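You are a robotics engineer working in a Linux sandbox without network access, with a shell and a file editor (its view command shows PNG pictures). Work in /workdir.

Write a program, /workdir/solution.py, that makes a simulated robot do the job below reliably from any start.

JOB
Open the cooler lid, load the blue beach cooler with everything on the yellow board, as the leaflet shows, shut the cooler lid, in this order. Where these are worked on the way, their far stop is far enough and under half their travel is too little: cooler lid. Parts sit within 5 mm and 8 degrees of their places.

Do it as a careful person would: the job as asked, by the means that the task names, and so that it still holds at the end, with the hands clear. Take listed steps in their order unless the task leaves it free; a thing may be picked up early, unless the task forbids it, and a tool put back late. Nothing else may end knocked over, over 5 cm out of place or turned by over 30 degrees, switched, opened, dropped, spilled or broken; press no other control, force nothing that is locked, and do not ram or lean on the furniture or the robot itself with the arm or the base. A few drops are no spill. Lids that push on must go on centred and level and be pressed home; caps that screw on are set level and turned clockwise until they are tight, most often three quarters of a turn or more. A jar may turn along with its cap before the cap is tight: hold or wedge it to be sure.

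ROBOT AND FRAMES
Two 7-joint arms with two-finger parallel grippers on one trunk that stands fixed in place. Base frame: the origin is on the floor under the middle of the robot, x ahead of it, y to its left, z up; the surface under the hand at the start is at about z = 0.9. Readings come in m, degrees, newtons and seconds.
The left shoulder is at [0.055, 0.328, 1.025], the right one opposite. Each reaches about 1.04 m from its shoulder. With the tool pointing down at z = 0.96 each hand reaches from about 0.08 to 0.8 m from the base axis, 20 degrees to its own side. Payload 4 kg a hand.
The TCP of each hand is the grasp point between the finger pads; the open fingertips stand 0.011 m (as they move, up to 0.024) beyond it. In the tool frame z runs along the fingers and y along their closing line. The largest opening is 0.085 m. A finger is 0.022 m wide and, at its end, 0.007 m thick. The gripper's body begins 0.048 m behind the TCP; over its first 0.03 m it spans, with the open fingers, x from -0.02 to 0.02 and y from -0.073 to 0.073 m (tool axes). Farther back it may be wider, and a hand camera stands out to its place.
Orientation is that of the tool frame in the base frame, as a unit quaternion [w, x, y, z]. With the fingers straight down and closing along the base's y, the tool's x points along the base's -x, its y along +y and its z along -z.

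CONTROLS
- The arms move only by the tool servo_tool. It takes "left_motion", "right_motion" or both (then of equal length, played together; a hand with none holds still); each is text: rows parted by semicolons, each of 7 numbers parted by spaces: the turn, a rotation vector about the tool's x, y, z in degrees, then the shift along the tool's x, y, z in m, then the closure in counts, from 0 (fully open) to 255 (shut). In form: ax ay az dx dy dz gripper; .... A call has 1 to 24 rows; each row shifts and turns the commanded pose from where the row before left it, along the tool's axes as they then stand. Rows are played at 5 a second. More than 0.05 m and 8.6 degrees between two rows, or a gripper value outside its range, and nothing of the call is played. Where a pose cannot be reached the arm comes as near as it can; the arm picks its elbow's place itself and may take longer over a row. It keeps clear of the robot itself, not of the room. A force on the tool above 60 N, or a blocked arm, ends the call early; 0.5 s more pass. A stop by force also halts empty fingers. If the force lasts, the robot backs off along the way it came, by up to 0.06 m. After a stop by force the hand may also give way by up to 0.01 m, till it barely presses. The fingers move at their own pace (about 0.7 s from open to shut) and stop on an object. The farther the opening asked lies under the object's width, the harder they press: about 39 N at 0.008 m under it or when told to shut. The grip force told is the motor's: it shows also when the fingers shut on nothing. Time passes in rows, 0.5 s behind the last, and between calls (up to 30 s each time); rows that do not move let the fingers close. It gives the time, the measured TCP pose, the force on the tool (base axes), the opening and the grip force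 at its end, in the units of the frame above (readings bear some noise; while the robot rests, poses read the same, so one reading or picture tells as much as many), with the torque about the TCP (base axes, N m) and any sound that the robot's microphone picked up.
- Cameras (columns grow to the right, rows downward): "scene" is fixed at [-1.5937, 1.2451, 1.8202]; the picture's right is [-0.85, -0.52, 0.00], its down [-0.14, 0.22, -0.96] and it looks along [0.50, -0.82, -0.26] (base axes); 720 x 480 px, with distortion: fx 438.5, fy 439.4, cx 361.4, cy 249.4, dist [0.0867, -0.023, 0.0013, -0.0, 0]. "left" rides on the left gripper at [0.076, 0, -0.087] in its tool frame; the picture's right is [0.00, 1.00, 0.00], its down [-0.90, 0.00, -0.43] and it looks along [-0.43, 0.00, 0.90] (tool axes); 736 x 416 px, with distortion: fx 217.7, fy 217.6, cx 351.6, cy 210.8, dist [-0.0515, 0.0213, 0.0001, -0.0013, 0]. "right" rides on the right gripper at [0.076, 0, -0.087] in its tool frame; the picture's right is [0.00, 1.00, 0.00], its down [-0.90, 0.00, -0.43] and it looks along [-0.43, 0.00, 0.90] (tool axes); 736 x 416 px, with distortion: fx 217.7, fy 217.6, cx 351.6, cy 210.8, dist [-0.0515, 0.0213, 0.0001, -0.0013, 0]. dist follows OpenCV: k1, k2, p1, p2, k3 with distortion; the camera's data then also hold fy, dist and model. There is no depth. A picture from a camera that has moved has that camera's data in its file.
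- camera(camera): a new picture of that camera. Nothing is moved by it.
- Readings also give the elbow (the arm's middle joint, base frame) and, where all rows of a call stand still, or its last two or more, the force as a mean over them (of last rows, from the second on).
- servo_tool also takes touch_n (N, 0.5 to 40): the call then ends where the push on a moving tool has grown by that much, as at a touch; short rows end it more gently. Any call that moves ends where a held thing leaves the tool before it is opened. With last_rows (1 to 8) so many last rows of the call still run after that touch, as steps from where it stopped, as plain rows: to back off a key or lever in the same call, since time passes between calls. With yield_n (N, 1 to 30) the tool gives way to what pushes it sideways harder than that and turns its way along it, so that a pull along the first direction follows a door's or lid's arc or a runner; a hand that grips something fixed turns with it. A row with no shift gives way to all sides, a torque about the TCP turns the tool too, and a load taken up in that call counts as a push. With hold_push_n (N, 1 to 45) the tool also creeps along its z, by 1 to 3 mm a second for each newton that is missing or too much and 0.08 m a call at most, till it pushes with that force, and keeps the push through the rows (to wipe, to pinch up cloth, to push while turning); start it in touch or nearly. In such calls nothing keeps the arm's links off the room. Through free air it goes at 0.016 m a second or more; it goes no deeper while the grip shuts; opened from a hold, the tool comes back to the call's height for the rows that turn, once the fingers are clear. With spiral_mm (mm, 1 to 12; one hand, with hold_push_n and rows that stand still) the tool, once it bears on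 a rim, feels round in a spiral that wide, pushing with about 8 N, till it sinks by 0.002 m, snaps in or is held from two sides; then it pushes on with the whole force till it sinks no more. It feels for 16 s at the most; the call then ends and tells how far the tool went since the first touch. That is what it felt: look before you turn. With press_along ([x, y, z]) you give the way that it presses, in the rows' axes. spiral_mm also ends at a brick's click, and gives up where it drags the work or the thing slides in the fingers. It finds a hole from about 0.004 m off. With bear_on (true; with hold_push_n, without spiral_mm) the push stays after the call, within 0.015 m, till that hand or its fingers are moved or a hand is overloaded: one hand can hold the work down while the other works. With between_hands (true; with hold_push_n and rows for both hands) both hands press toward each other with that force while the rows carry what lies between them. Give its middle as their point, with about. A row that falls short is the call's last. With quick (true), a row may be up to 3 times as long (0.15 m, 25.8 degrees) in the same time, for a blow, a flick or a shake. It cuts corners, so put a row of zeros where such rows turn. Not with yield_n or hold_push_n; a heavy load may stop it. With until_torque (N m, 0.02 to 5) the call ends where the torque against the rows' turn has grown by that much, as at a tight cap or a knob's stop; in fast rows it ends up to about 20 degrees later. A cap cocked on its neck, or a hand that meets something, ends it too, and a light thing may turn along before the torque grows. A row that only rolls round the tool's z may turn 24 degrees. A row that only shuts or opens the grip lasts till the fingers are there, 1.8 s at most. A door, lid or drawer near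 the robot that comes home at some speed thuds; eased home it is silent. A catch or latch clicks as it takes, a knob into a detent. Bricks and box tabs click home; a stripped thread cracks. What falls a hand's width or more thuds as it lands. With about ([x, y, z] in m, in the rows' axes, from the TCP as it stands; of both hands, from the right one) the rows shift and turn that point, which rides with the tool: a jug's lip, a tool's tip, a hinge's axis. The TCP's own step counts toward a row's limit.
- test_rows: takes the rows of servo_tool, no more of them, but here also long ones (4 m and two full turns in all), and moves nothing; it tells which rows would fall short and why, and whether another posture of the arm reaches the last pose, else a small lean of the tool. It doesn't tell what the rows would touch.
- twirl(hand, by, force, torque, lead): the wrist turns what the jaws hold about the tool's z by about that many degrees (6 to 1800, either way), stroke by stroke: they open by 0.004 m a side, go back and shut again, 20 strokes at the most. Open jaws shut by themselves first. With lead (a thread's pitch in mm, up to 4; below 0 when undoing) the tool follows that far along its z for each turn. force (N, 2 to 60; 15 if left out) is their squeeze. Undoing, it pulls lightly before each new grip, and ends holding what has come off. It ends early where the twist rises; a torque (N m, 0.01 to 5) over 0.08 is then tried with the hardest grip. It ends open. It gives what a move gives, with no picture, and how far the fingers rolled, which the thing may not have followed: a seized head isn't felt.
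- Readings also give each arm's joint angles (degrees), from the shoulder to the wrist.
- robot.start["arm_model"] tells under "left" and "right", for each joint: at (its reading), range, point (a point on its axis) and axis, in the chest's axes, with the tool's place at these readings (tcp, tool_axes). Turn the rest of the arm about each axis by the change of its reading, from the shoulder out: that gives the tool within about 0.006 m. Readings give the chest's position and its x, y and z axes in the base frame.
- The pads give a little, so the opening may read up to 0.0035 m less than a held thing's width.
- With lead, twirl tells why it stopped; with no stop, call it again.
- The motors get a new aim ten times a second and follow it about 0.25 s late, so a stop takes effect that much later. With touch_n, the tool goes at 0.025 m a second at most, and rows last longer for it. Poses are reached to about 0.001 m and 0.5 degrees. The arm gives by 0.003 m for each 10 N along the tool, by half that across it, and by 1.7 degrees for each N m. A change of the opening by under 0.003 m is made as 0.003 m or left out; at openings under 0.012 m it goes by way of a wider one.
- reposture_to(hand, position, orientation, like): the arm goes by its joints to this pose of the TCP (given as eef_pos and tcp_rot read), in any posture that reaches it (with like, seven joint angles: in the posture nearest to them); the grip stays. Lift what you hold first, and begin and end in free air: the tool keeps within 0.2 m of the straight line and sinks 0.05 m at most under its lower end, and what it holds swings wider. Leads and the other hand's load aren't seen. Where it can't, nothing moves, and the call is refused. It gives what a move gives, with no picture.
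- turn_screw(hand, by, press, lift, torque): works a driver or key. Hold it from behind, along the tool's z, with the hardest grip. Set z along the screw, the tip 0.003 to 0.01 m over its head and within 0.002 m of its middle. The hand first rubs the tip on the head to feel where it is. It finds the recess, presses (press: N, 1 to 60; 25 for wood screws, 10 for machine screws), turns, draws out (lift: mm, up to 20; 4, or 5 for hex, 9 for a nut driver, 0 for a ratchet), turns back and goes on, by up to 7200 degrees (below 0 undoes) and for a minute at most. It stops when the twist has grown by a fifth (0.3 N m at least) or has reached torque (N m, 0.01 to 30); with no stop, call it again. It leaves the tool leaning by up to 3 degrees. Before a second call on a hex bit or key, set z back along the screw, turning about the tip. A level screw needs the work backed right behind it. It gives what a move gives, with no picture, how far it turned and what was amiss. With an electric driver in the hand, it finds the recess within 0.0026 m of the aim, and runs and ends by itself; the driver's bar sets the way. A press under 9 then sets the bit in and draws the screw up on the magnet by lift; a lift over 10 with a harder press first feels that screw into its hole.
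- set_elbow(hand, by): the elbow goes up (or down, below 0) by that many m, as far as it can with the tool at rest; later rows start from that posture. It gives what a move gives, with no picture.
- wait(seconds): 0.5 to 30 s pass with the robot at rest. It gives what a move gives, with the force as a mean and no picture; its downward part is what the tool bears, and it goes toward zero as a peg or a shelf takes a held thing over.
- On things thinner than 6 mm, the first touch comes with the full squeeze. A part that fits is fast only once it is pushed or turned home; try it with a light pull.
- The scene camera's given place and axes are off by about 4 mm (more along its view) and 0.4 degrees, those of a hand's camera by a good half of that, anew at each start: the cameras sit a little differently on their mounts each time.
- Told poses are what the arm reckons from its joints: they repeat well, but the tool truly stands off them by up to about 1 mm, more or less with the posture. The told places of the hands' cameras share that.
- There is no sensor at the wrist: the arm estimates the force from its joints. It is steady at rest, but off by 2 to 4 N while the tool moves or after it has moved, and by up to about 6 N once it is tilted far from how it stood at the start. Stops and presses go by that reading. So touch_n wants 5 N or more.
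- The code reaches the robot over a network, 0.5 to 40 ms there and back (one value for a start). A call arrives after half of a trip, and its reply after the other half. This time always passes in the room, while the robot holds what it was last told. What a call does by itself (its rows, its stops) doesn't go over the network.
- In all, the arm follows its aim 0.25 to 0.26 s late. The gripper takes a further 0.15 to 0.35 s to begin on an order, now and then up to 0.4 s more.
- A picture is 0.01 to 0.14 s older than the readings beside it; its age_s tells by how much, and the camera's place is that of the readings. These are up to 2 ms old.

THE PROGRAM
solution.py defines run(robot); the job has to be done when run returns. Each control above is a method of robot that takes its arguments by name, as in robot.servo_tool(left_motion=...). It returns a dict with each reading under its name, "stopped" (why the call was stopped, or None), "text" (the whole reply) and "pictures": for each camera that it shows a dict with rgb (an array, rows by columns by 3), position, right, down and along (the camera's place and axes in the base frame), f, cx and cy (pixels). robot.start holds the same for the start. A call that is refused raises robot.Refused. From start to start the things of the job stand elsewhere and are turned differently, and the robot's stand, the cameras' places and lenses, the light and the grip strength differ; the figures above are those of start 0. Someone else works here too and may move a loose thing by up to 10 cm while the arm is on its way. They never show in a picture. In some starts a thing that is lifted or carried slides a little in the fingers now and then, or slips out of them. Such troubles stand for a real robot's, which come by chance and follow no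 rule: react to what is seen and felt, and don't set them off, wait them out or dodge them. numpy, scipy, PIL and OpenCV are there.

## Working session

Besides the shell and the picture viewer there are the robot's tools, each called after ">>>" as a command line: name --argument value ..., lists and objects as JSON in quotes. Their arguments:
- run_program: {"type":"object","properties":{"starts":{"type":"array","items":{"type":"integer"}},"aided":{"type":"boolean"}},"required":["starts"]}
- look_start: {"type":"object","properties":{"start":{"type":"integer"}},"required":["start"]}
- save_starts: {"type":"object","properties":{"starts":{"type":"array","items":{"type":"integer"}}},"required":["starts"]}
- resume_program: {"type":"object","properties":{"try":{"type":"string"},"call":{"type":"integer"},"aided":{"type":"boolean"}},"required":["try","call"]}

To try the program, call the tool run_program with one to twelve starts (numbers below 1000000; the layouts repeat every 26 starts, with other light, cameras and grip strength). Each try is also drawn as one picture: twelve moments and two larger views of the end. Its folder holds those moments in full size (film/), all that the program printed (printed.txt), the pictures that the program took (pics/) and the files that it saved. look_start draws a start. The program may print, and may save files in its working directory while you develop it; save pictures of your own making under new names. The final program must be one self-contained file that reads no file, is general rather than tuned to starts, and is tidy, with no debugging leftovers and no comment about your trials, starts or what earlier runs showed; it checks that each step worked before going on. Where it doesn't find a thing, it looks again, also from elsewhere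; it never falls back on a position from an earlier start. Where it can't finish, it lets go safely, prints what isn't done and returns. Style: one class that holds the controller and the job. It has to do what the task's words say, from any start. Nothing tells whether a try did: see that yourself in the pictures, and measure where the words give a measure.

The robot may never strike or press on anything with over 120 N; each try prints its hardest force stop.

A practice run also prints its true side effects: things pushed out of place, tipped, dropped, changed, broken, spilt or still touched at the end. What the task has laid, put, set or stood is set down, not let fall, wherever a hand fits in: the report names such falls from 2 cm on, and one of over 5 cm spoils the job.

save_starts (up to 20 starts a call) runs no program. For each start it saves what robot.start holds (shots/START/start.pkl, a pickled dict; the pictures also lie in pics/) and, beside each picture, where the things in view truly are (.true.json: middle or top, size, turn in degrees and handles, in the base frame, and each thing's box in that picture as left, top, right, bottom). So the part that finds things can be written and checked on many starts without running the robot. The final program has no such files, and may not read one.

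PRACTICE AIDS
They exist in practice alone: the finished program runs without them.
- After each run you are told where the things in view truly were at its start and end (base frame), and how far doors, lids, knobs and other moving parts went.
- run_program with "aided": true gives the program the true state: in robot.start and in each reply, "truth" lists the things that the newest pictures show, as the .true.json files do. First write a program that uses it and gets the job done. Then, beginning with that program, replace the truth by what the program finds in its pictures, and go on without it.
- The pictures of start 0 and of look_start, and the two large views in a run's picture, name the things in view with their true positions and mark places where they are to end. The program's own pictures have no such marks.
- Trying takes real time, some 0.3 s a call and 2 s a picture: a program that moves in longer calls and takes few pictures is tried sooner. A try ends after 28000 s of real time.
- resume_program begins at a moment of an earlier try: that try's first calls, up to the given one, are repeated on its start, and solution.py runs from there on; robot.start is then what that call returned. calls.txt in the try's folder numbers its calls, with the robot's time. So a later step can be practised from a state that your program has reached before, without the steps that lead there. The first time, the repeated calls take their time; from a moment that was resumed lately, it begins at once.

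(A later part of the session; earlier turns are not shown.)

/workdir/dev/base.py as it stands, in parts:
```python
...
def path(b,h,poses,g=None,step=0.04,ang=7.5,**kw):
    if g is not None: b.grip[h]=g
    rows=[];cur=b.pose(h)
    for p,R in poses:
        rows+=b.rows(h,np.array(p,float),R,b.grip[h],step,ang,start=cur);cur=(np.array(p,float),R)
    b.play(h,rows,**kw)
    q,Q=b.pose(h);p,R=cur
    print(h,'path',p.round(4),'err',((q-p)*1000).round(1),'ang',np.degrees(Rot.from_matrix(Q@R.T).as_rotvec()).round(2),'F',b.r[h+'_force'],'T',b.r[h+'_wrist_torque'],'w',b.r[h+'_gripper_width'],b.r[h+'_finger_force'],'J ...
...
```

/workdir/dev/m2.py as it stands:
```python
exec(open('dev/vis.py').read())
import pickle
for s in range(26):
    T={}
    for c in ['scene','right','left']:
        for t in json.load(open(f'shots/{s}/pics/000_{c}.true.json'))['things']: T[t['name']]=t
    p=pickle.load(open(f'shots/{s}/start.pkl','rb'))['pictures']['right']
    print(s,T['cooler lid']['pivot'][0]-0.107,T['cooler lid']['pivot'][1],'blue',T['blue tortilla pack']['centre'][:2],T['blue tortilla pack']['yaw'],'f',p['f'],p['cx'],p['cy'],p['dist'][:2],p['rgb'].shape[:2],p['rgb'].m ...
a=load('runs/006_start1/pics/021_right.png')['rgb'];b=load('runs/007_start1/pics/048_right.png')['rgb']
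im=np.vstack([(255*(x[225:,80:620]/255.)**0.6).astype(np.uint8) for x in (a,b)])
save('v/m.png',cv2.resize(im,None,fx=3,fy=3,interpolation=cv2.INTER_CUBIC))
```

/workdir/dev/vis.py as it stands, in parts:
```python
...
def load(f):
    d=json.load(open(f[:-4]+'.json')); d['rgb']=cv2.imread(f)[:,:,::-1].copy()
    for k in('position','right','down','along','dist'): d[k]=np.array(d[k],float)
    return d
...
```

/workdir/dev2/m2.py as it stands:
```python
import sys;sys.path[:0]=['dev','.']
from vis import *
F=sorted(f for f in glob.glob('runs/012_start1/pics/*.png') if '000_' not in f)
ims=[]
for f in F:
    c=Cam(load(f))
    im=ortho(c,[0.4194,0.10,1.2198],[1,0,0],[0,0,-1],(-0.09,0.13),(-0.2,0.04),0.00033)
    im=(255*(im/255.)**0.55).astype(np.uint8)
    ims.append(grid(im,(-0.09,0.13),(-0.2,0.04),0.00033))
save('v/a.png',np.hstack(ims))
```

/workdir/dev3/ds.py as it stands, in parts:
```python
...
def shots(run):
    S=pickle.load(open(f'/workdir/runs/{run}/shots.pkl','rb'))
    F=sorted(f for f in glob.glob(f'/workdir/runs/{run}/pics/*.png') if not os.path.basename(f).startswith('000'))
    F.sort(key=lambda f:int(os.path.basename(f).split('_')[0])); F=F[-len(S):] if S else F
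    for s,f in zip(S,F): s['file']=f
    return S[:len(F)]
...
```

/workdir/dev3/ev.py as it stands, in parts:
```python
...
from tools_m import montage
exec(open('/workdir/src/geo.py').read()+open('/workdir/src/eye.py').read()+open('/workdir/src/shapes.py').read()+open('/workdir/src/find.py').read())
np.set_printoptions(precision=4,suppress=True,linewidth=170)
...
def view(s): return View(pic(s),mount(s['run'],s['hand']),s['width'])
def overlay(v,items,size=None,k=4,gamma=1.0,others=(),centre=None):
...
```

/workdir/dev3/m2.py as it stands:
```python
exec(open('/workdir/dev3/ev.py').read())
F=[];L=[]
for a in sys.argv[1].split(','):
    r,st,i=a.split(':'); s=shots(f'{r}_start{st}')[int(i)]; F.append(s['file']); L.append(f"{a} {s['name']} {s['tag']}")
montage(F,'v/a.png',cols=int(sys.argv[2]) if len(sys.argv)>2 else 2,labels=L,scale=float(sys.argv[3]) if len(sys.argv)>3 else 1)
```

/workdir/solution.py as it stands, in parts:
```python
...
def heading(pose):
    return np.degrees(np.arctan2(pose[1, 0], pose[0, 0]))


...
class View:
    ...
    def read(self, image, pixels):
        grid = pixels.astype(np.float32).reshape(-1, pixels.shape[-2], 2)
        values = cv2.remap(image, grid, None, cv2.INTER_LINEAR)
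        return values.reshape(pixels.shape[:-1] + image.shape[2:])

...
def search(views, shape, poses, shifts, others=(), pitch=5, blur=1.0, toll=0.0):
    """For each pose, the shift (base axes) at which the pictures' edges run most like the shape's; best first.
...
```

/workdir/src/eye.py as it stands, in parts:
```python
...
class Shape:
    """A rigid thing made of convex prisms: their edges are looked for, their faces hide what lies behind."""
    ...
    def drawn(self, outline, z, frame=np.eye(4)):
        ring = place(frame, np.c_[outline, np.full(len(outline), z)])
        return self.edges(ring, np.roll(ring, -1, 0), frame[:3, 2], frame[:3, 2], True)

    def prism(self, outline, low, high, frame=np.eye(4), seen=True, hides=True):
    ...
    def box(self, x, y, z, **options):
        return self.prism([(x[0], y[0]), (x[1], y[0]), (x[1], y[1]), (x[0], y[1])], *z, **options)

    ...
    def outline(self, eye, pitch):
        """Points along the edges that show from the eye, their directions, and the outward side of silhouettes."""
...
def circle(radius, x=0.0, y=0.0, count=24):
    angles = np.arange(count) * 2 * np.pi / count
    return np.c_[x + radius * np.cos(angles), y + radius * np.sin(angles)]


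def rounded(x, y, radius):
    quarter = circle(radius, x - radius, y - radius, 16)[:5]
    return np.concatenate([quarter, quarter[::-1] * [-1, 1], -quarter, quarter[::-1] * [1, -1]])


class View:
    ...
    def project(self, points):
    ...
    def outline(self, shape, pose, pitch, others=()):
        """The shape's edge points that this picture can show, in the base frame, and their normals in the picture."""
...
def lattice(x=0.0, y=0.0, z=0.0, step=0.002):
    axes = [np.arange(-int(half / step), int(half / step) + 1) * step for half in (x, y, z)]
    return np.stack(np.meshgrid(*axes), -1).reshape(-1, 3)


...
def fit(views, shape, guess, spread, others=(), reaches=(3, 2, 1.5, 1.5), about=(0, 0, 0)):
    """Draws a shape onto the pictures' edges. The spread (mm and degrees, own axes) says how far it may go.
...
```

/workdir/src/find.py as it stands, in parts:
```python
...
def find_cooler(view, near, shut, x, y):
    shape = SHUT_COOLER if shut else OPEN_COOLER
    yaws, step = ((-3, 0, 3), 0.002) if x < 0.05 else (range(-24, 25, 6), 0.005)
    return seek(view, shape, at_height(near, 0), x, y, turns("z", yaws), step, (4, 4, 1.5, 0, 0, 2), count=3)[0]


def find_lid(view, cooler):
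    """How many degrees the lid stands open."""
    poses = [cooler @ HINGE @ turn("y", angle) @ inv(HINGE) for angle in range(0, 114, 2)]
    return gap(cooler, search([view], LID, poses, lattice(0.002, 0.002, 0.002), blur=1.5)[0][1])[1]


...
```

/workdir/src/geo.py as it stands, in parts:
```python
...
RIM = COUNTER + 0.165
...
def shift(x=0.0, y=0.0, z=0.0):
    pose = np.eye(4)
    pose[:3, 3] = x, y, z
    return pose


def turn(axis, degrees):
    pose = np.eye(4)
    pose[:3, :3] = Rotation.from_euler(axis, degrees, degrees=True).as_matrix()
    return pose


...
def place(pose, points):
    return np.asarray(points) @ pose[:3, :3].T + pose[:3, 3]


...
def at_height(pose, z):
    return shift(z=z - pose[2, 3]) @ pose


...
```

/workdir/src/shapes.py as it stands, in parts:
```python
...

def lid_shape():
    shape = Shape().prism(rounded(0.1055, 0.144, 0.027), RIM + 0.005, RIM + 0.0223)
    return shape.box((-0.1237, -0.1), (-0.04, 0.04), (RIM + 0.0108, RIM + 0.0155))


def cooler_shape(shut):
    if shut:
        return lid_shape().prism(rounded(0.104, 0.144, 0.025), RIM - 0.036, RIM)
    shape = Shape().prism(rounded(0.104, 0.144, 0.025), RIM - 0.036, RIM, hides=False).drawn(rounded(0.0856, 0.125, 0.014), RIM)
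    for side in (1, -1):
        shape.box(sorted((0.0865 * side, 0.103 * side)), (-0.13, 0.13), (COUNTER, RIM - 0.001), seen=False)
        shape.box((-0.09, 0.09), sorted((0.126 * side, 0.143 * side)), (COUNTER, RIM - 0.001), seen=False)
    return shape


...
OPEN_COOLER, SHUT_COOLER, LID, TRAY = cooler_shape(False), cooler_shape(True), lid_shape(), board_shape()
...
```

```bash
cd /workdir && sed -n 1,32p runs/054_start131/log.txt | cut -c1-300; sed -n 1,22p runs/054_start130/log.txt | cut -c1-250; grep -n "" runs/054_start131/calls.txt | sed -n 1,22p | cut -c1-200
```

```text
   0.0 STEP open the lid
   1.7 unwind park l [0.35 0.35 1.26] e [0.  0.1 0.3] F [1.6, -0.9, -1.9] w 0.0851 0.0 J [ -87  -20  -44   77  -25  105 -146] 
  11.5 unwind limber r [ 0.35 -0.28  1.26] e [-0.5 -0.8  0.2] F [1.2, -1.2, -2.1] w 0.0851 0.0 J [ -85   19 -130   77   26  104  144] 
  21.9 move travel r [ 0.36 -0.2   1.27] e [-0.1  0.4  1. ] F [0.9, -2.0, -4.2] w 0.0851 0.2 J [ -6 -28 -26  97   4  65 -22] 
  21.9   LOOK 0 open the lid search_cooler<lid_angle
  24.3 move travel r [ 0.404 -0.205  1.206] e [ 0.4 -0.3 -0.6] F [1.0, -0.9, -5.2] w 0.0851 0.1 J [ -6 -32 -30 124  22  29 -44] 
  24.3   LOOK 1 open the lid lid_angle<lid_angle
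  24.3      lid 0
  25.8 move take_lid r [ 0.443 -0.205  1.117] e [-0.1  0.7 -0.2] F [0.2, -0.8, -3.8] w 0.0851 0.0 J [-15 -19 -39 127  25  23 -47] 
  25.8   LOOK 2 open the lid take_lid<open_lid
  26.7 move take_lid r [ 0.464 -0.207  1.102] e [-0.2 -0.2  0. ] F [0.6, 0.0, -4.3] w 0.0851 0.0 J [-24 -16 -46 127  30  19 -51] 
  28.6 feel take_lid r [ 0.488 -0.207  1.084] e [-0.  -0.   0.4] F [-3.0, 0.1, -2.2] w 0.0851 0.1 J [-41 -13 -61 127  38  14 -58] 
  29.7 grip take_lid r [ 0.488 -0.207  1.084] e [-0.5  1.7  0.5] F [-2.6, 1.0, -0.5] w 0.0799 18.3 J [-41 -13 -61 127  38  13 -58] 
  38.0 open_lid insist r [ 0.785 -0.208  1.277] e [ 0.5 -3.8 11.6] F [3.1, -0.1, 7.8] w 0.0799 18.4 J [-13  33 -59  57  64  56 -42] 
  39.8 grip leave_lid r [ 0.785 -0.212  1.289] e [ 0.5 -0.5 -0.2] F [-0.1, -0.4, -5.6] w 0.0851 0.0 J [-13  33 -59  57  64  56 -42] 
  40.9 leave_lid open_lid r [ 0.735 -0.212  1.321] e [  0.5   0.8 -13.2] F [2.0, -1.1, -5.8] w 0.0851 0.1 J [-17  26 -61  62  59  58 -42] 
  44.1 move travel r [ 0.411 -0.207  1.205] e [0.3 1.8 1.9] F [1.4, -0.9, -5.0] w 0.0851 0.2 J [-18 -34 -33 123   1  27 -22] 
  44.1   LOOK 3 open the lid lid_angle<lid_angle
  44.1      lid 106
  46.6 move travel r [ 0.565 -0.209  1.178] e [ 0.4 -0.6 -0.2] F [1.6, -0.2, -2.6] w 0.0851 0.1 J [-14  15 -43  74  23  73 -30] 
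  46.6   LOOK 4 open the lid look_inside<is_open
  46.6 STEP secure the thermometer
  49.0 move travel r [ 0.313 -0.138  1.222] e [-1.5 -1.   0.1] F [1.6, 0.4, -1.4] w 0.0851 0.1 J [-14 -16 -45  86   1  86 -32] 
  49.0   LOOK 5 secure the thermometer survey<locate
  57.2 move travel r [ 0.294 -0.438  1.18 ] e [ 1.3  0.2 -0.8] F [1.4, 0.1, -1.0] w 0.0851 0.1 J [ -9 -18  16  98  -2  86  24] 
  57.2   LOOK 6 secure the thermometer locate_pin<locate_pin
  59.1 move travel r [ 0.294 -0.339  1.161] e [-0.1  0.3  0.1] F [1.0, -0.7, -3.9] w 0.0851 0.0 J [-11 -21 -26 105  16  84 -11] 
  59.1   LOOK 7 secure the thermometer locate_pin<locate_pin
  59.1      locate none
  59.1 STEP insert
  68.5 move travel r [ 0.26  -0.14   1.129] e [0.9 0.3 0.1] F [-0.2, 0.1, -1.4] w 0.0851 0.1 J [ -6 -26 -33 109 -12  72 -27] 
  68.5   LOOK 8 insert see_standing<see_standing
   0.0 STEP open the lid
   1.7 unwind park l [0.35 0.35 1.26] e [-0.4 -0.1  0.4] F [0.0, 1.7, -2.0] w 0.0853 0.1 J [ -87  -20  -43   77  -25  105 -145] 
  11.5 unwind limber r [ 0.35 -0.28  1.26] e [ 0.2 -0.2  0.2] F [0.8, -0.8, -0.4] w 0.0853 0.1 J [ 92 -22  43  79  27 105 140] 
  21.4 move travel r [ 0.36 -0.2   1.27] e [ 0.1  0.3 -0.1] F [0.2, -0.7, -1.0] w 0.0853 0.1 J [ -7 -28 -27  97   4  65 -22] 
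  21.4   LOOK 0 open the lid search_cooler<lid_angle
  23.9 move travel r [ 0.404 -0.257  1.206] e [ 0.6 -0.1 -0.3] F [-0.2, -0.8, -2.7] w 0.0853 0.0 J [  4 -33 -14 127  21  27 -33] 
  23.9   LOOK 1 open the lid lid_angle<lid_angle
  23.9      lid 0
  25.6 move take_lid r [ 0.442 -0.255  1.115] e [-0.5 -1.   0.2] F [1.3, -0.7, -0.6] w 0.0853 0.1 J [ -4 -20 -21 130  23  20 -37] 
  25.6   LOOK 2 open the lid take_lid<open_lid
  26.4 move take_lid r [ 0.462 -0.255  1.103] e [ 0.3  0.6 -0.1] F [-0.4, -0.7, -1.2] w 0.0853 0.1 J [-10 -16 -25 130  26  16 -40] 
  28.6 feel take_lid r [ 0.486 -0.254  1.084] e [-0.  -0.2  0.7] F [-2.3, 0.5, 0.3] w 0.0853 0.0 J [-23 -12 -36 130  34  10 -46] stopped in row 6 (right hand): the force on the tool changed by as much as was asked; the commanded pose now l
  29.4 feel take_lid r [ 0.486 -0.254  1.084] e [0.1 0.2 0. ] F [-2.3, -0.3, 1.1] w 0.0853 0.1 J [-22 -12 -36 130  33  11 -46] 
  30.5 grip take_lid r [ 0.486 -0.254  1.084] e [-0.7  0.   0. ] F [-3.7, 0.7, 1.1] w 0.08 18.1 J [-22 -12 -36 130  33  11 -46] 
  38.8 open_lid insist r [ 0.783 -0.254  1.278] e [-0.4 -0.8  2.3] F [-2.6, -0.3, 3.5] w 0.08 18.2 J [-11  25 -35  62  39  44 -29] 
  40.4 grip leave_lid r [ 0.782 -0.255  1.28 ] e [ 0.2 -0.5 -0.3] F [-2.1, -1.2, -0.6] w 0.0853 0.1 J [-11  25 -35  62  38  44 -29] 
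  41.6 leave_lid open_lid r [ 0.732 -0.256  1.312] e [ 0.7  0.6 -1.2] F [1.6, -0.8, -0.6] w 0.0853 0.0 J [-13  18 -36  65  34  47 -28] 
  44.4 move travel r [ 0.409 -0.255  1.206] e [-0.6 -0.4  0.8] F [1.4, 0.2, -1.1] w 0.0853 0.1 J [-10 -34 -20 126   1  26 -14] 
  44.4   LOOK 3 open the lid lid_angle<lid_angle
  44.4      lid 106
  46.6 move travel r [ 0.538 -0.254  1.176] e [ 0.4 -0.4 -0.5] F [1.9, -0.5, -0.1] w 0.0853 0.0 J [-13   7 -29  81  11  68 -18] 
  46.6   LOOK 4 open the lid look_inside<is_open
1:1 1.7 s servo_tool
2:2 10.0 s reposture_to
3:3 11.5 s servo_tool
4:4 20.2 s reposture_to
5:5 21.9 s servo_tool
6:6 21.9 s camera
7:7 24.3 s servo_tool
8:8 24.4 s camera
9:9 25.8 s servo_tool
10:10 25.9 s camera
11:11 26.7 s servo_tool
12:12 28.6 s servo_tool
13:13 29.7 s servo_tool
14:14 35.1 s servo_tool
15:15 38.0 s servo_tool
16:16 39.8 s servo_tool
17:17 40.9 s servo_tool
18:18 44.1 s servo_tool
19:19 44.1 s camera
20:20 46.6 s servo_tool
21:21 46.6 s camera
22:22 49.0 s servo_tool
```

```bash
cd /workdir && python3 dev3/m2.py 054:131:2,054:131:3,052:6:77,052:6:78 2 1
```

```text
(no output)
```

View /workdir/v/a.png

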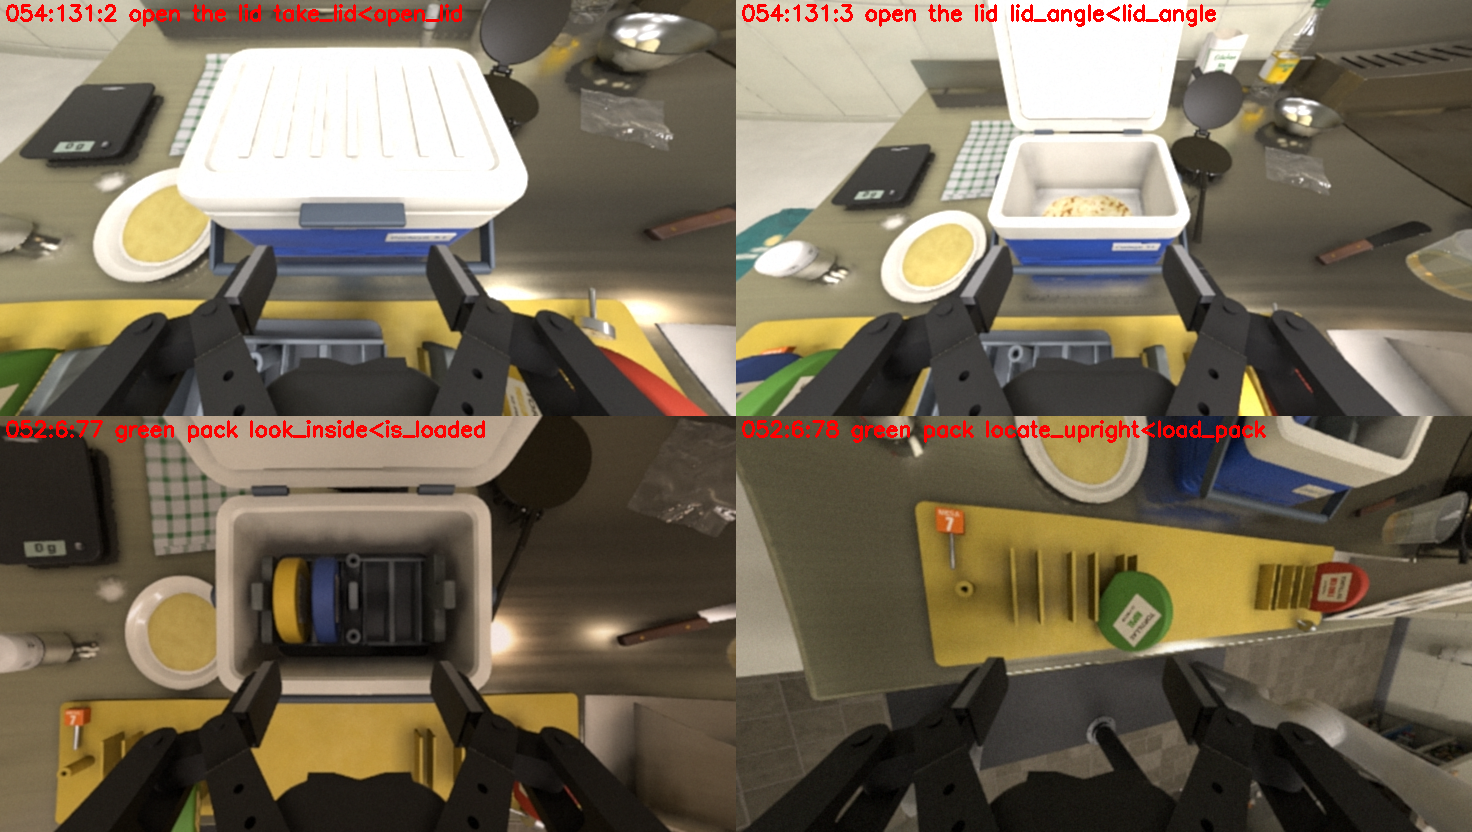

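```bash
cd /workdir && cat > dev3/q7.py <<'E'
exec(open('/workdir/dev3/ev.py').read())
import re
for d in sorted(glob.glob('/workdir/runs/0[345]*_start*')):
    run=os.path.basename(d)
    if not os.path.exists(d+'/log.txt') or not os.path.exists(d+'/shots.pkl'): continue
    if '[0, 0.004]' not in open(d+'/solution.py').read(): continue
    S=shots(run); L=[s for s in S if s['name']=='open the lid']
    C=[[t for t in s['truth'] if t['name']=='beach cooler'] for s in L]; C=[(s,c[0]) for s,c in zip(L,C) if c]
    if len(C)<3: continue
    a,b=np.array(C[0][1]['centre']),np.array(C[-1][1]['centre'])
    log=open(d+'/log.txt').read()
    g=re.search(r'grip take_lid r \[(.*?)\] e \[(.*?)\] F \[(.*?)\] w (\S+) (\S+)',log); o=re.search(r'open_lid insist r \[(.*?)\] e \[(.*?)\] F \[(.*?)\]',log)
    if not g or not o: continue
    est=next(s['cooler'] for s in L if 'lid_angle' in s['tag'] and s['time']>35)
    print(run,a[:2],'mv',((b-a)*1000)[:2].round(),C[-1][1]['yaw'],'est',((est[:3,3]-[*a[:2],0])*1000).round(1),round(heading(est),1),'f',g[5],'e',o[2],'F',o[3])
E
python3 dev3/q7.py | cut -c1-170
```

```text
046_start100 [ 0.605 -0.105] mv [0. 3.] -90.0 est [-0.1  1.2  1. ] 0.3 f 19.4 e -0.4 -0.4  2.  F 1.6, -5.2, 2.9
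046_start101 [ 0.655 -0.105] mv [0. 1.] -91.0 est [-0.6  0.3 -0.4] -0.1 f 18.7 e  0.6 -0.8  4.4 F -0.9, 0.9, 5.0
046_start103 [ 0.605 -0.055] mv [2. 0.] -90.0 est [4.9 0.8 0.7] 0.0 f 21.0 e  0.2 -0.2  1.9 F -1.3, -0.9, 3.6
046_start107 [ 0.705 -0.255] mv [0. 1.] -90.0 est [0.1 1.1 0.7] -0.1 f 20.1 e -0.5 -0.4  3.6 F 2.6, 0.1, 7.8
046_start78 [ 0.605 -0.255] mv [-2.  0.] -89.0 est [ 0.1 -0.9 -0.2] -0.2 f 19.6 e -0.8  2.6  4.  F -0.8, 2.1, 3.9
046_start84 [ 0.605 -0.205] mv [ 0. -1.] -90.0 est [ 0.3 -0.1  0.2] -0.1 f 19.1 e -0.3  0.6  4.1 F -0.4, 5.8, 6.2
046_start90 [ 0.655 -0.155] mv [ 1. -3.] -90.0 est [-0.2 -3.4  0. ] 0.1 f 19.9 e -0.1  0.1  3.2 F 0.7, 3.5, 7.0
046_start94 [ 0.605 -0.205] mv [-1.  0.] -90.0 est [-0.6  0.3  0.5] -0.0 f 18.4 e -0.  -0.1  3.1 F -1.3, 0.9, 2.8
046_start95 [ 0.605 -0.105] mv [ 4. -2.] -90.0 est [3.7 0.8 0.3] 0.2 f 22.3 e  1.5 -1.9  2.  F 0.0, -1.2, 2.8
046_start97 [ 0.605 -0.205] mv [ 2. -1.] -90.0 est [4.  0.1 1.1] 0.1 f 25.3 e  0.2 -0.1  3.9 F 0.3, -0.3, 7.4
046_start98 [ 0.705 -0.255] mv [-1. -1.] -90.0 est [ 1.  -0.8 -0.6] 0.0 f 17.2 e -0.4  0.3  3.4 F 3.0, 2.6, 5.0
046_start99 [ 0.655 -0.205] mv [0. 2.] -90.0 est [-1.4  0.8 -0.9] 0.1 f 17.9 e -0.7  0.4  4.7 F 5.9, -4.1, 3.8
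047_start1 [ 0.605 -0.205] mv [-1.  2.] -91.0 est [-0.7  0.1 -2.1] 0.2 f 17.8 e -1.1 -0.9  4.3 F 1.0, -2.1, 4.6
047_start11 [ 0.605 -0.105] mv [ 1. -1.] -90.0 est [-0.3 -0.4  0.7] 0.1 f 17.9 e  0.2 -0.   3.6 F -1.6, 1.0, 7.7
047_start13 [ 0.605 -0.105] mv [-2.  0.] -91.0 est [ 1.2 -1.7  0.3] -0.4 f 16.6 e -0.5 -0.8  1.5 F -1.0, -2.5, 5.6
047_start4 [ 0.655 -0.205] mv [ 1. -1.] -90.0 est [-0.3 -0.6  0.5] -0.1 f 17.6 e -0.4  0.2  3.7 F -0.8, 1.3, 5.4
047_start5 [ 0.655 -0.055] mv [ 1. -2.] -90.0 est [ 1.4 -1.6  0.6] -0.0 f 18.1 e -0.3  0.4  1.4 F 1.0, 2.1, 1.3
047_start9 [ 0.705 -0.255] mv [3. 2.] -90.0 est [0.4 0.7 0.7] -0.1 f 20.6 e -0.5  0.7  5.1 F -0.4, -0.2, 8.1
051_start2 [ 0.605 -0.105] mv [-1.  0.] -90.0 est [ 1.4 -0.9  1.3] -0.1 f 19.7 e -0.   0.1  2.  F 0.9, -2.4, 2.7
051_start3 [ 0.705 -0.255] mv [2. 1.] -90.0 est [-0.4 -0.7 -0.8] 0.0 f 20.1 e -0.9  1.2  5.9 F 0.8, -2.2, 4.5
051_start6 [ 0.605 -0.205] mv [0. 1.] -90.0 est [-0.3  0.5  0.4] 0.0 f 20.0 e -0.5 -1.1  4.1 F 2.1, -0.5, 6.8
051_start7 [ 0.605 -0.055] mv [ 0. -1.] -90.0 est [ 0.5 -0.4  0.7] 0.0 f 20.0 e -0.3  0.1  2.8 F 6.6, 2.2, 5.0
052_start2 [ 0.605 -0.105] mv [ 0. -1.] -90.0 est [ 1.6 -1.3  1.1] -0.1 f 19.4 e -0.2  1.3  2.1 F 1.2, -0.8, 3.1
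052_start3 [ 0.705 -0.255] mv [ 0. -1.] -90.0 est [-0.4 -0.8  0.1] 0.1 f 19.7 e -1.6  0.   4.5 F 0.8, 0.9, 5.7
052_start6 [ 0.605 -0.205] mv [1. 1.] -91.0 est [ 4.  -0.5  1.7] 0.1 f 19.9 e -0.3 -2.3  1.7 F 1.8, -1.3, 5.2
052_start7 [ 0.605 -0.055] mv [ 3. -2.] -90.0 est [ 4.6 -0.2  0.2] 0.1 f 20.6 e -0.2 -0.6  2.9 F 5.2, 2.5, 4.4
054_start124 [ 0.705 -0.255] mv [-1. -2.] -89.0 est [ 2.5 -0.3  0.6] 0.1 f 22.4 e -0.8  1.3  2.8 F 2.8, 5.8, 6.9
054_start125 [ 0.655 -0.205] mv [-1.  2.] -91.0 est [ 0.3 -0.4  1.2] -0.2 f 18.7 e  0.4 -0.3  2.2 F 0.0, 0.4, 5.8
054_start126 [ 0.605 -0.105] mv [-1.  2.] -91.0 est [0.6 0.1 0.1] -0.2 f 17.8 e  0.7 -1.4  2.8 F 0.4, -7.1, 1.9
054_start127 [ 0.655 -0.105] mv [-1. -1.] -90.0 est [-0.2 -1.5  0.8] 0.1 f 21.1 e -1.5 -0.1  5.  F -0.4, 1.2, 7.9
054_start128 [ 0.605 -0.205] mv [ 3. -3.] -90.0 est [ 5.2 -0.6  0.4] -0.1 f 16.8 e  1.1 -1.3  2.9 F 0.5, -0.2, 1.7
054_start129 [ 0.605 -0.055] mv [ 0. -1.] -90.0 est [ 0.5 -0.5 -0.1] 0.0 f 17.1 e -0.6  0.5  3.6 F 2.8, 3.8, -0.4
054_start130 [ 0.605 -0.255] mv [1. 0.] -90.0 est [4.1 0.7 0.6] 0.1 f 18.1 e -0.4 -0.8  2.3 F -2.6, -0.3, 3.5
054_start131 [ 0.605 -0.205] mv [27. -5.] -90.0 est [ 6.1 -2.4  0.3] -0.1 f 18.3 e  0.5 -3.8 11.6 F 3.1, -0.1, 7.8
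054_start132 [ 0.605 -0.105] mv [0. 1.] -90.0 est [-0.4  0.4  0.4] 0.1 f 18.5 e  0.4 -0.3  3.4 F -0.1, -3.7, 0.9
054_start133 [ 0.705 -0.255] mv [3. 0.] -90.0 est [ 3.8 -0.4  1. ] -0.3 f 19.4 e -0.   0.3  3.5 F 1.5, 0.7, 6.2
054_start134 [ 0.655 -0.205] mv [0. 0.] -90.0 est [-0.7  0.9  1. ] 0.1 f 17.6 e -0.6 -1.1  4.  F -0.6, -2.7, 3.1
054_start135 [ 0.655 -0.055] mv [ 1. -1.] -90.0 est [-0.3 -0.9  0.3] -0.1 f 18.8 e -0.7  0.1  4.  F -0.4, 1.7, 2.6
```

```bash
cd /workdir && cat > dev3/c1.py <<'E'
exec(open('/workdir/dev3/ev.py').read())
ims=[]
for run in ['054_start131','054_start128','054_start132','054_start130']:
    S=shots(run)[:4]
    for s in S: s['run']=run
    t=[t for t in S[0]['truth'] if t['name']=='beach cooler'][0]; T=shift(*t['centre'][:2])
    v=view(S[2]); pose,sup=find_cooler(v,S[2]['cooler'],True,0.012,0.012)
    print(run,((S[1]['cooler']-T)[:3,3]*1000).round(1),((S[2]['cooler']-T)[:3,3]*1000).round(1),((pose-T)[:3,3]*1000).round(1),round(sup,2),'at truth',[(((p-T)[:3,3]*1000).round(1),round(q,2)) for p,q in [fit([v],SHUT_COOLER,T,(4,4,1.5,0,0,2))]])
    if len(ims)<4: ims+=[overlay(v,[(SHUT_COOLER,p)],(370,230),2,centre=(352,145)) for p in (pose,T)]
cv2.imwrite('v/a.png',np.vstack([np.hstack(ims[i:i+2]) for i in range(0,len(ims),2)]))
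E
python3 dev3/c1.py
```

```text
054_start131 [-1.3  0.1  1.1] [ 0.9 -0.2  2.3] [ 6.1 -2.   0.6] 0.62 at truth [(array([-0.4,  0.3,  3.2]), np.float64(0.53))]
054_start128 [ 2.6 -0.2 -0.5] [ 6.5 -0.1  0. ] [ 5.1 -0.5  0.5] 0.7 at truth [(array([ 0.6, -0. ,  1.1]), np.float64(0.68))]
054_start132 [-0.5 -0.4 -0.6] [-0.4  0.2  0.2] [-0.4  0.7  0.8] 0.75 at truth [(array([-0.4,  0.7,  0.8]), np.float64(0.75))]
054_start130 [-1.   0.6  1.1] [-0.4  0.   0.4] [4.1 1.1 0.6] 0.67 at truth [(array([-0.6,  1.4,  1.2]), np.float64(0.71))]
```

View /workdir/v/a.png

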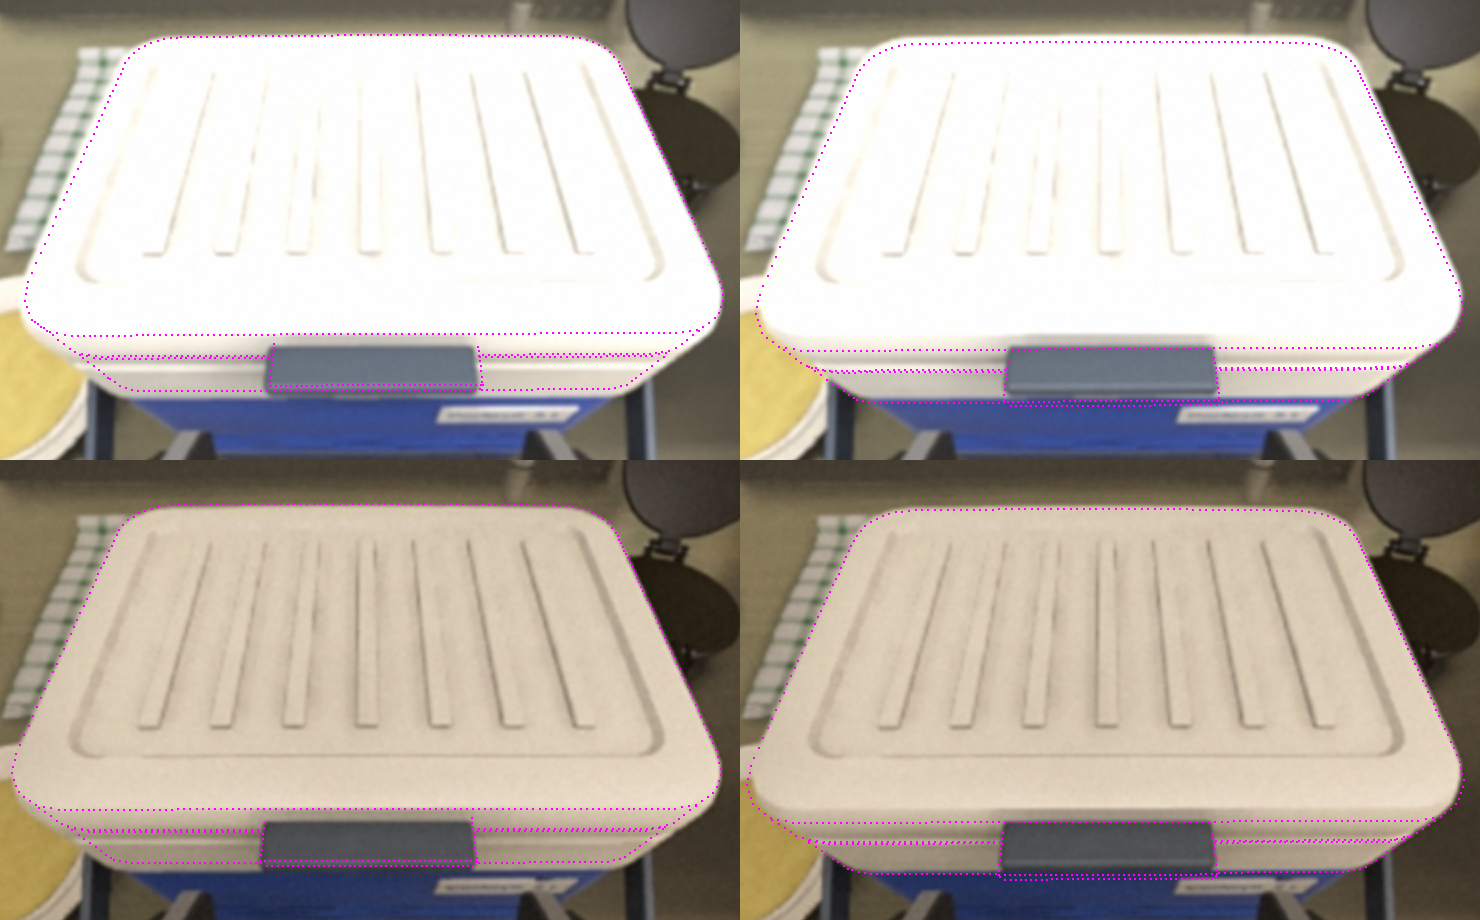

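```bash
cd /workdir && cat > dev3/c2.py <<'E'
exec(open('/workdir/dev3/ev.py').read())
D={}
for d in sorted(glob.glob('/workdir/runs/0[45]*_start*')):
    run=os.path.basename(d)
    if not os.path.exists(d+'/shots.pkl'): continue
    S=shots(run)[:3]
    if len(S)<3 or 'search' not in S[0]['tag'] or 'take_lid' not in S[2]['tag']: continue
    t=[t for t in S[0]['truth'] if t['name']=='beach cooler']
    if not t: continue
    for s in S: s['run']=run
    D[run.split('start')[1]]=(S,shift(*t[0]['centre'][:2])@turn('z',t[0]['yaw']+90))
V={k:([view(s) for s in S],T,S[1]['cooler'],S[2]['cooler']) for k,(S,T) in list(D.items())[-60:]}
for vs,*_ in V.values():
    for v in vs: v.hsv=None
pickle.dump(V,open('/tmp/c2.pkl','wb')); print(len(V))
E
time python3 dev3/c2.py; cat > dev3/c3.py <<'E'
exec(open('/workdir/dev3/ev.py').read())
V=pickle.load(open('/tmp/c2.pkl','rb'))
def stats(name,f):
    E=np.array([np.r_[(p-T)[:3,3]*1000,heading(p),s] for vs,T,c0,c1 in V.values() for p,s in [f(vs,T,c0,c1)]])
    print(name,'mean',E.mean(0).round(2),'sd',E.std(0).round(2),'max',abs(E).max(0).round(1),'minsup',E[:,4].min().round(2),'x',np.sort(E[:,0]).round(1)[[0,1,2,-5,-4,-3,-2,-1]])
SP=(4,4,1.5,0,0,2)
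def joint(vs,near,shape=None,count=3):
    shape=shape or SHUT_COOLER
    found=search(vs,shape,[at_height(near,0)@turn('z',a) for a in (-2,-1,0,1,2)],lattice(0.012,0.012,0,0.001),pitch=4)
    return max((fit(vs,shape,p,SP) for _,p in found[:count]),key=lambda i:i[1])
if __name__=='__main__':
    stats('v0',lambda vs,T,c0,c1:(c0,1)); stats('v1',lambda vs,T,c0,c1:(c1,1)); stats('v2',lambda vs,T,c0,c1:find_cooler(vs[2],c1,True,.012,.012))
    for i in range(3): stats(f'v{i} from truth',lambda vs,T,c0,c1:fit([vs[i]],SHUT_COOLER,T,SP))
    stats('joint012',lambda vs,T,c0,c1:joint(vs,c1)); stats('joint12',lambda vs,T,c0,c1:joint(vs[1:],c1)); stats('joint01',lambda vs,T,c0,c1:joint(vs[:2],c1))
E
time python3 dev3/c3.py
```

```text
43
v0 mean [ 0.77 -0.02 -0.21  0.2   1.  ] sd [1.49 0.88 0.88 0.24 0.  ] max [5.9 3.2 3.2 0.7 1. ] minsup 1.0 x [-1.5 -1.3 -1.   2.5  2.6  2.7  4.8  5.9]
v1 mean [ 0.43 -0.06  0.33 -0.    1.  ] sd [1.43 0.92 0.8  0.14 0.  ] max [6.5 3.2 2.9 0.5 1. ] minsup 1.0 x [-1.8 -1.1 -1.   1.4  1.5  1.8  5.1  6.5]
v2 mean [ 1.32 -0.2   0.56 -0.02  0.73] sd [2.27 0.94 0.61 0.13 0.04] max [6.1 3.2 2.1 0.4 0.8] minsup 0.62 x [-1.4 -1.3 -1.   5.1  5.1  5.3  5.8  6.1]
v0 from truth mean [ 0.54  0.01 -0.01  0.2   0.76] sd [0.89 0.82 0.85 0.28 0.03] max [2.4 3.  3.2 1.  0.8] minsup 0.64 x [-1.4 -1.1 -0.8  1.5  1.9  2.   2.3  2.4]
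v1 from truth mean [ 0.23  0.04  0.48 -0.02  0.71] sd [0.79 0.88 0.8  0.13 0.02] max [1.7 2.9 2.9 0.3 0.7] minsup 0.67 x [-1.7 -1.  -0.9  1.3  1.4  1.5  1.5  1.7]
v2 from truth mean [-0.08 -0.05  0.79 -0.02  0.72] sd [0.64 0.91 0.8  0.17 0.05] max [1.4 2.9 3.2 0.6 0.8] minsup 0.53 x [-1.4 -1.3 -1.   0.8  0.9  1.   1.3  1.4]
joint012 mean [ 0.43 -0.06  0.65 -0.    0.72] sd [1.37 0.88 0.78 0.12 0.02] max [5.  3.1 2.8 0.3 0.8] minsup 0.66 x [-1.5 -1.2 -1.   1.4  1.5  4.1  4.6  5. ]
joint12 mean [ 0.82 -0.06  0.6  -0.02  0.72] sd [1.94 0.9  0.72 0.12 0.03] max [5.5 3.2 2.8 0.4 0.8] minsup 0.65 x [-1.5 -1.2 -1.   4.6  5.2  5.3  5.4  5.5]
joint01 mean [ 0.41 -0.01  0.34  0.05  0.73] sd [0.79 0.84 0.85 0.14 0.02] max [1.9 3.1 3.1 0.4 0.8] minsup 0.68 x [-1.5 -0.9 -0.8  1.5  1.6  1.7  1.8  1.9]
real	0m11.526s
user	0m8.692s
sys	0m2.674s

real	0m33.111s
user	0m30.332s
sys	0m3.852s
```

```bash
cd /workdir && cat > dev3/c4.py <<'E'
exec(open('/workdir/dev3/c3.py').read().split("if __name__")[0])
# mean edge response for lines along y at each (x,z), per view
xs=np.arange(-0.135,-0.085,0.00025); zs=np.arange(0.035,-0.045,-0.00025)
rows=[]
for ys in (np.linspace(-0.03,0.03,13),np.r_[np.linspace(-0.11,-0.05,7),np.linspace(0.05,0.11,7)]):
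    im=np.zeros((len(zs),len(xs),3))
    for vs,T,c0,c1 in V.values():
        P=fit(vs,SHUT_COOLER,T,SP)[0]
        for i,v in enumerate(vs):
            for y in ys:
                g=np.stack(np.meshgrid(xs,y,RIM+zs,indexing='ij'),-1)[:,0].transpose(1,0,2)
                im[...,i]+=np.maximum(-v.read(v.grain,v.project(place(P,g)))[...,0],0)**2
    im/=im.max((0,1)); im=cv2.resize((im*255).astype(np.uint8),None,fx=3,fy=3)
    for x in np.arange(-0.13,-0.085,0.01): cv2.line(im,(int((x+0.135)*12000),0),(int((x+0.135)*12000),960),(90,90,90),1); cv2.putText(im,f'{x*1000:.0f}',(int((x+0.135)*12000),14),0,.5,(255,255,255))
    for z in np.arange(-0.04,0.035,0.01): cv2.line(im,(0,int((0.035-z)*12000)),(600,int((0.035-z)*12000)),(90,90,90),1); cv2.putText(im,f'{z*1000:.0f}',(0,int((0.035-z)*12000)),0,.5,(255,255,255))
    for x,z in ((-.1237,.0108),(-.1237,.0155),(-.1,.0155),(-.1055,.005),(-.1055,.0223),(-.104,0),(-.104,-.036)): cv2.circle(im,(int((x+.135)*12000),int((.035-z)*12000)),6,(255,0,255),2)
    rows.append(im)
cv2.imwrite('v/a.png',np.hstack(rows))
E
python3 dev3/c4.py
```

```text
(no output)
```

View /workdir/v/a.png

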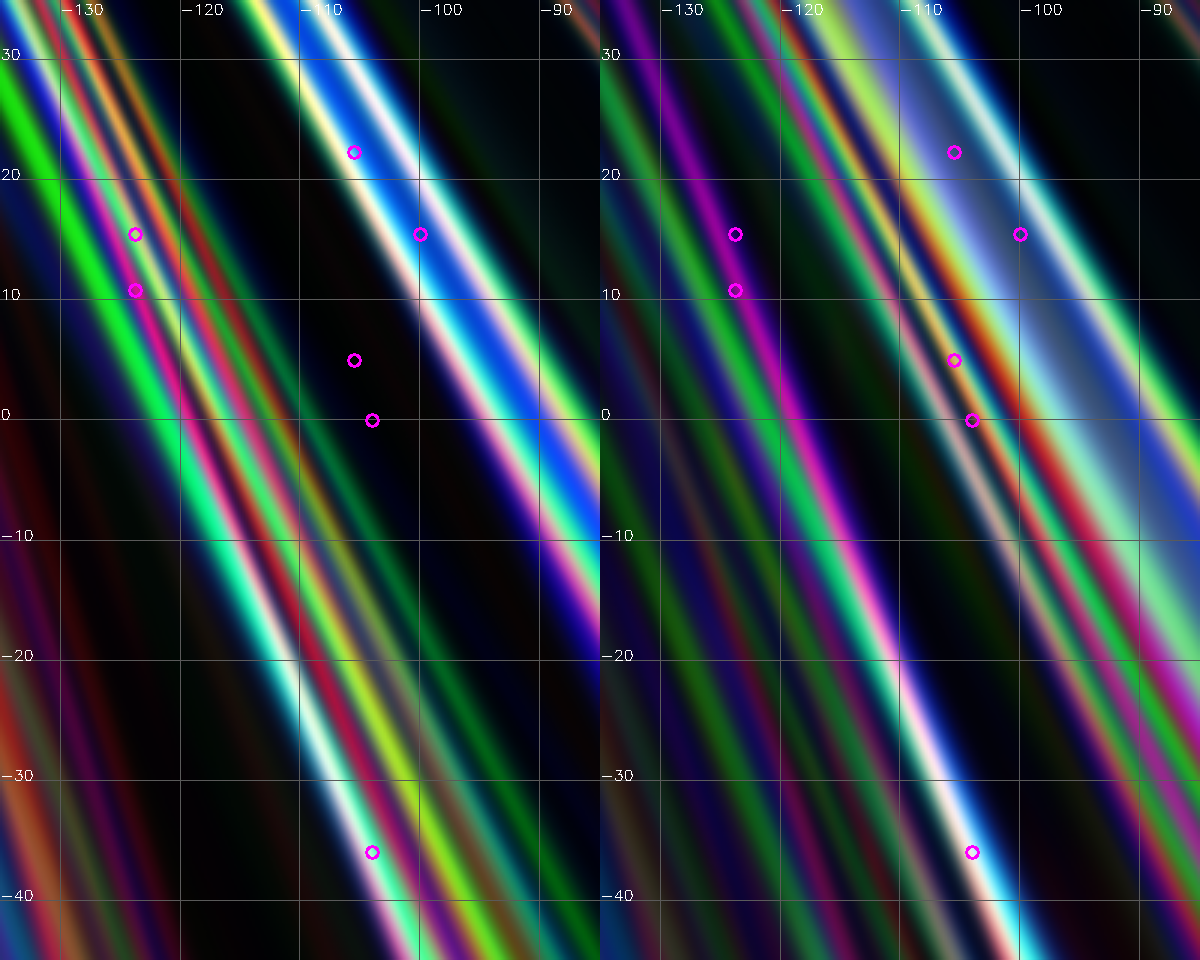

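```bash
cd /workdir && cat > dev3/c5.py <<'E'
exec(open('/workdir/dev3/c3.py').read().split("if __name__")[0])
def mk(p):
    a,b,r,z0,z1,ta,tb,tz,x0,hy,t0,t1,ra,rz=np.array(p)/1000
    s=Shape().prism(rounded(a,b,r),RIM+z0,RIM+z1).drawn(rounded(ta,tb,r-0.004),RIM+tz)
    s.box((-x0,-a),(-hy,hy),(RIM+t0,RIM+t1))
    return s.prism(rounded(ra,0.144,0.025),RIM-rz,RIM)
p=[105.5,144,27,5,16.5,101,139.5,22.8,123.7,40,10.8,15.5,104,36]
K=list(V.values())[::2]
P=[fit(vs,SHUT_COOLER,T,SP)[0] for vs,T,_,_ in K]
F=[[cv2.GaussianBlur(v.grain*v.free[...,None],(0,0),0.6) for v in vs] for vs,*_ in K]
def score(p):
    sh=mk(p); tot=[]
    for (vs,*_),T,fs in zip(K,P,F):
        for v,f in zip(vs,fs):
            pts,n=v.outline(sh,T,2); tot.append((v.read(f,v.project(pts))*np.c_[n[:,0]**2-n[:,1]**2,2*n[:,0]*n[:,1]]).sum(1).mean())
    return np.mean(tot)
best=score(p); print(best)
for step in (1,0.5,0.5):
    for i in range(len(p)):
        for d in (step,-step):
            while True:
                q=list(p); q[i]+=d*(2 if i==2 else 1); s=score(q)
                if s>best+2e-4: p,best=q,s
                else: break
    print(round(best,3),p,flush=True)
for q in ([105.5,144,27,5,16.5,101,139.5,22.8,123.7,40,10.8,15.5,104,36],p):
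    SHUT_COOLER=mk(q); print(q)
    for i in range(3): stats(f'v{i}',lambda vs,T,c0,c1:find_cooler(vs[i],c1,True,.012,.012))
    stats('joint012',lambda vs,T,c0,c1:joint(vs,c1))
E
time python3 dev3/c5.py
```

```text
0.45644202581752225
0.61 [105.5, 146, 27, 5, 20.5, 102, 143.5, 23.8, 123.7, 40, 14.8, 15.5, 104, 36]
0.67 [106.5, 144.5, 30.0, 5, 21.5, 102.5, 142.5, 23.8, 123.7, 40, 14.8, 15.5, 104, 36]
0.673 [106.5, 144.0, 30.0, 5, 22.0, 102.5, 142.5, 23.8, 123.7, 40, 14.8, 15.5, 104, 36]
[105.5, 144, 27, 5, 16.5, 101, 139.5, 22.8, 123.7, 40, 10.8, 15.5, 104, 36]
v0 mean [-0.87 -0.35  4.39  0.1   0.71] sd [2.02 1.13 1.28 0.17 0.05] max [7.5 3.9 6.9 0.5 0.8] minsup 0.6 x [-3.5 -3.2 -2.5  0.1  0.2  0.3  7.2  7.5]
v1 mean [-1.99 -0.99  4.48  0.02  0.66] sd [1.56 1.5  1.62 0.47 0.06] max [4.5 5.4 6.3 1.9 0.7] minsup 0.52 x [-4.5 -3.7 -3.7  0.2  0.2  1.   2.1  2.2]
v2 mean [-0.28 -3.56  1.2  -0.03  0.51] sd [1.27 2.21 1.67 0.39 0.04] max [2.6 8.1 3.5 2.3 0.6] minsup 0.36 x [-2.4 -2.3 -2.2  1.7  1.8  1.8  2.   2.6]
joint012 mean [-1.31 -1.22  3.52 -0.01  0.57] sd [0.84 1.   0.76 0.14 0.02] max [3.6 4.3 5.7 0.4 0.6] minsup 0.51 x [-3.6 -2.5 -2.4 -0.2  0.   0.1  0.1  0.2]
[106.5, 144.0, 30.0, 5, 22.0, 102.5, 142.5, 23.8, 123.7, 40, 14.8, 15.5, 104, 36]
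v0 mean [ 0.77 -0.17  0.45  0.11  0.83] sd [0.85 0.89 0.82 0.17 0.02] max [2.3 3.4 2.5 0.5 0.9] minsup 0.75 x [-1.1 -1.  -0.6  2.   2.   2.3  2.3  2.3]
v1 mean [ 0.3  -0.12  0.8  -0.01  0.84] sd [0.78 0.9  0.81 0.13 0.01] max [1.8 3.2 2.9 0.4 0.9] minsup 0.8 x [-1.3 -0.9 -0.8  1.5  1.6  1.6  1.6  1.8]
v2 mean [ 0.26 -0.16  0.74  0.02  0.82] sd [0.7  0.96 0.77 0.16 0.03] max [1.8 3.3 2.9 0.5 0.9] minsup 0.7 x [-1.2 -0.8 -0.7  1.3  1.4  1.5  1.6  1.8]
joint012 mean [ 0.3  -0.15  0.74  0.02  0.82] sd [0.71 0.9  0.8  0.14 0.02] max [1.7 3.3 3.  0.5 0.9] minsup 0.74 x [-1.2 -0.7 -0.6  1.4  1.4  1.4  1.6  1.7]
real	1m0.951s
user	0m56.949s
sys	0m4.833s
```

```bash
cd /workdir && python3 - <<'E'
p='src/shapes.py'; s=open(p).read()
a=s.index('def lid_shape'); b=s.index('def cooler_shape')
s=s[:a]+'''def lid_shape():
    shape = Shape().prism(rounded(0.1065, 0.144, 0.03), RIM + 0.005, RIM + 0.022).drawn(rounded(0.1025, 0.1425, 0.026), RIM + 0.0238)
    return shape.box((-0.1237, -0.1065), (-0.04, 0.04), (RIM + 0.0148, RIM + 0.0155))


'''+s[b:]
open(p,'w').write(s)
E
cat > dev3/c6.py <<'E'
exec(open('/workdir/dev3/ev.py').read())
from collections import Counter
R=Counter(); sup=[]
for d in sorted(glob.glob('/workdir/runs/0[45]*_start*'))[-70:]:
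    run=os.path.basename(d)
    if not os.path.exists(d+'/shots.pkl'): continue
    for s in shots(run):
        if not s['tag'].startswith('lid_angle'): continue
        s['run']=run; v=view(s); t=[t for t in s['truth'] if t['name']=='cooler lid']
        c=None
        for shut in (False,True):
            for reach in (0.012,0.12):
                p,q=find_cooler(v,s['cooler'],shut,reach,reach)
                if c is None and q>(0.55 if shut else 0.7): c=p,shut,q
                if c: break
            if c: break
        true=[round(x) for k,x in t[0].items() if k in('at','angle','value','turned','opening')] if t else None
        R[str(true),round(t[0]['centre'][2],2) if t else None,c and round(find_lid(v,c[0])),c and c[1]]+=1
for k in sorted(R,key=str): print(k,R[k])
print(t)
E
time python3 dev3/c6.py
```

```text
('[]', 1.08, 0, True) 86
('[]', 1.08, None, None) 2
('[]', 1.17, 106, False) 28
('[]', 1.17, 108, False) 62
('[]', 1.17, 112, False) 1
[{'name': 'cooler lid', 'centre': [0.652, -0.057, 1.078], 'handles': [[0.538, -0.057, 1.079]], 'moves': 'turns', 'axis': [0.0, 1.0, 0.0], 'pivot': [0.761, -0.057, 1.066], 'now': -0.0, 'shut_open': [0.0, 108.0]}]
real	0m45.605s
user	0m45.272s
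sys	0m0.328s
```

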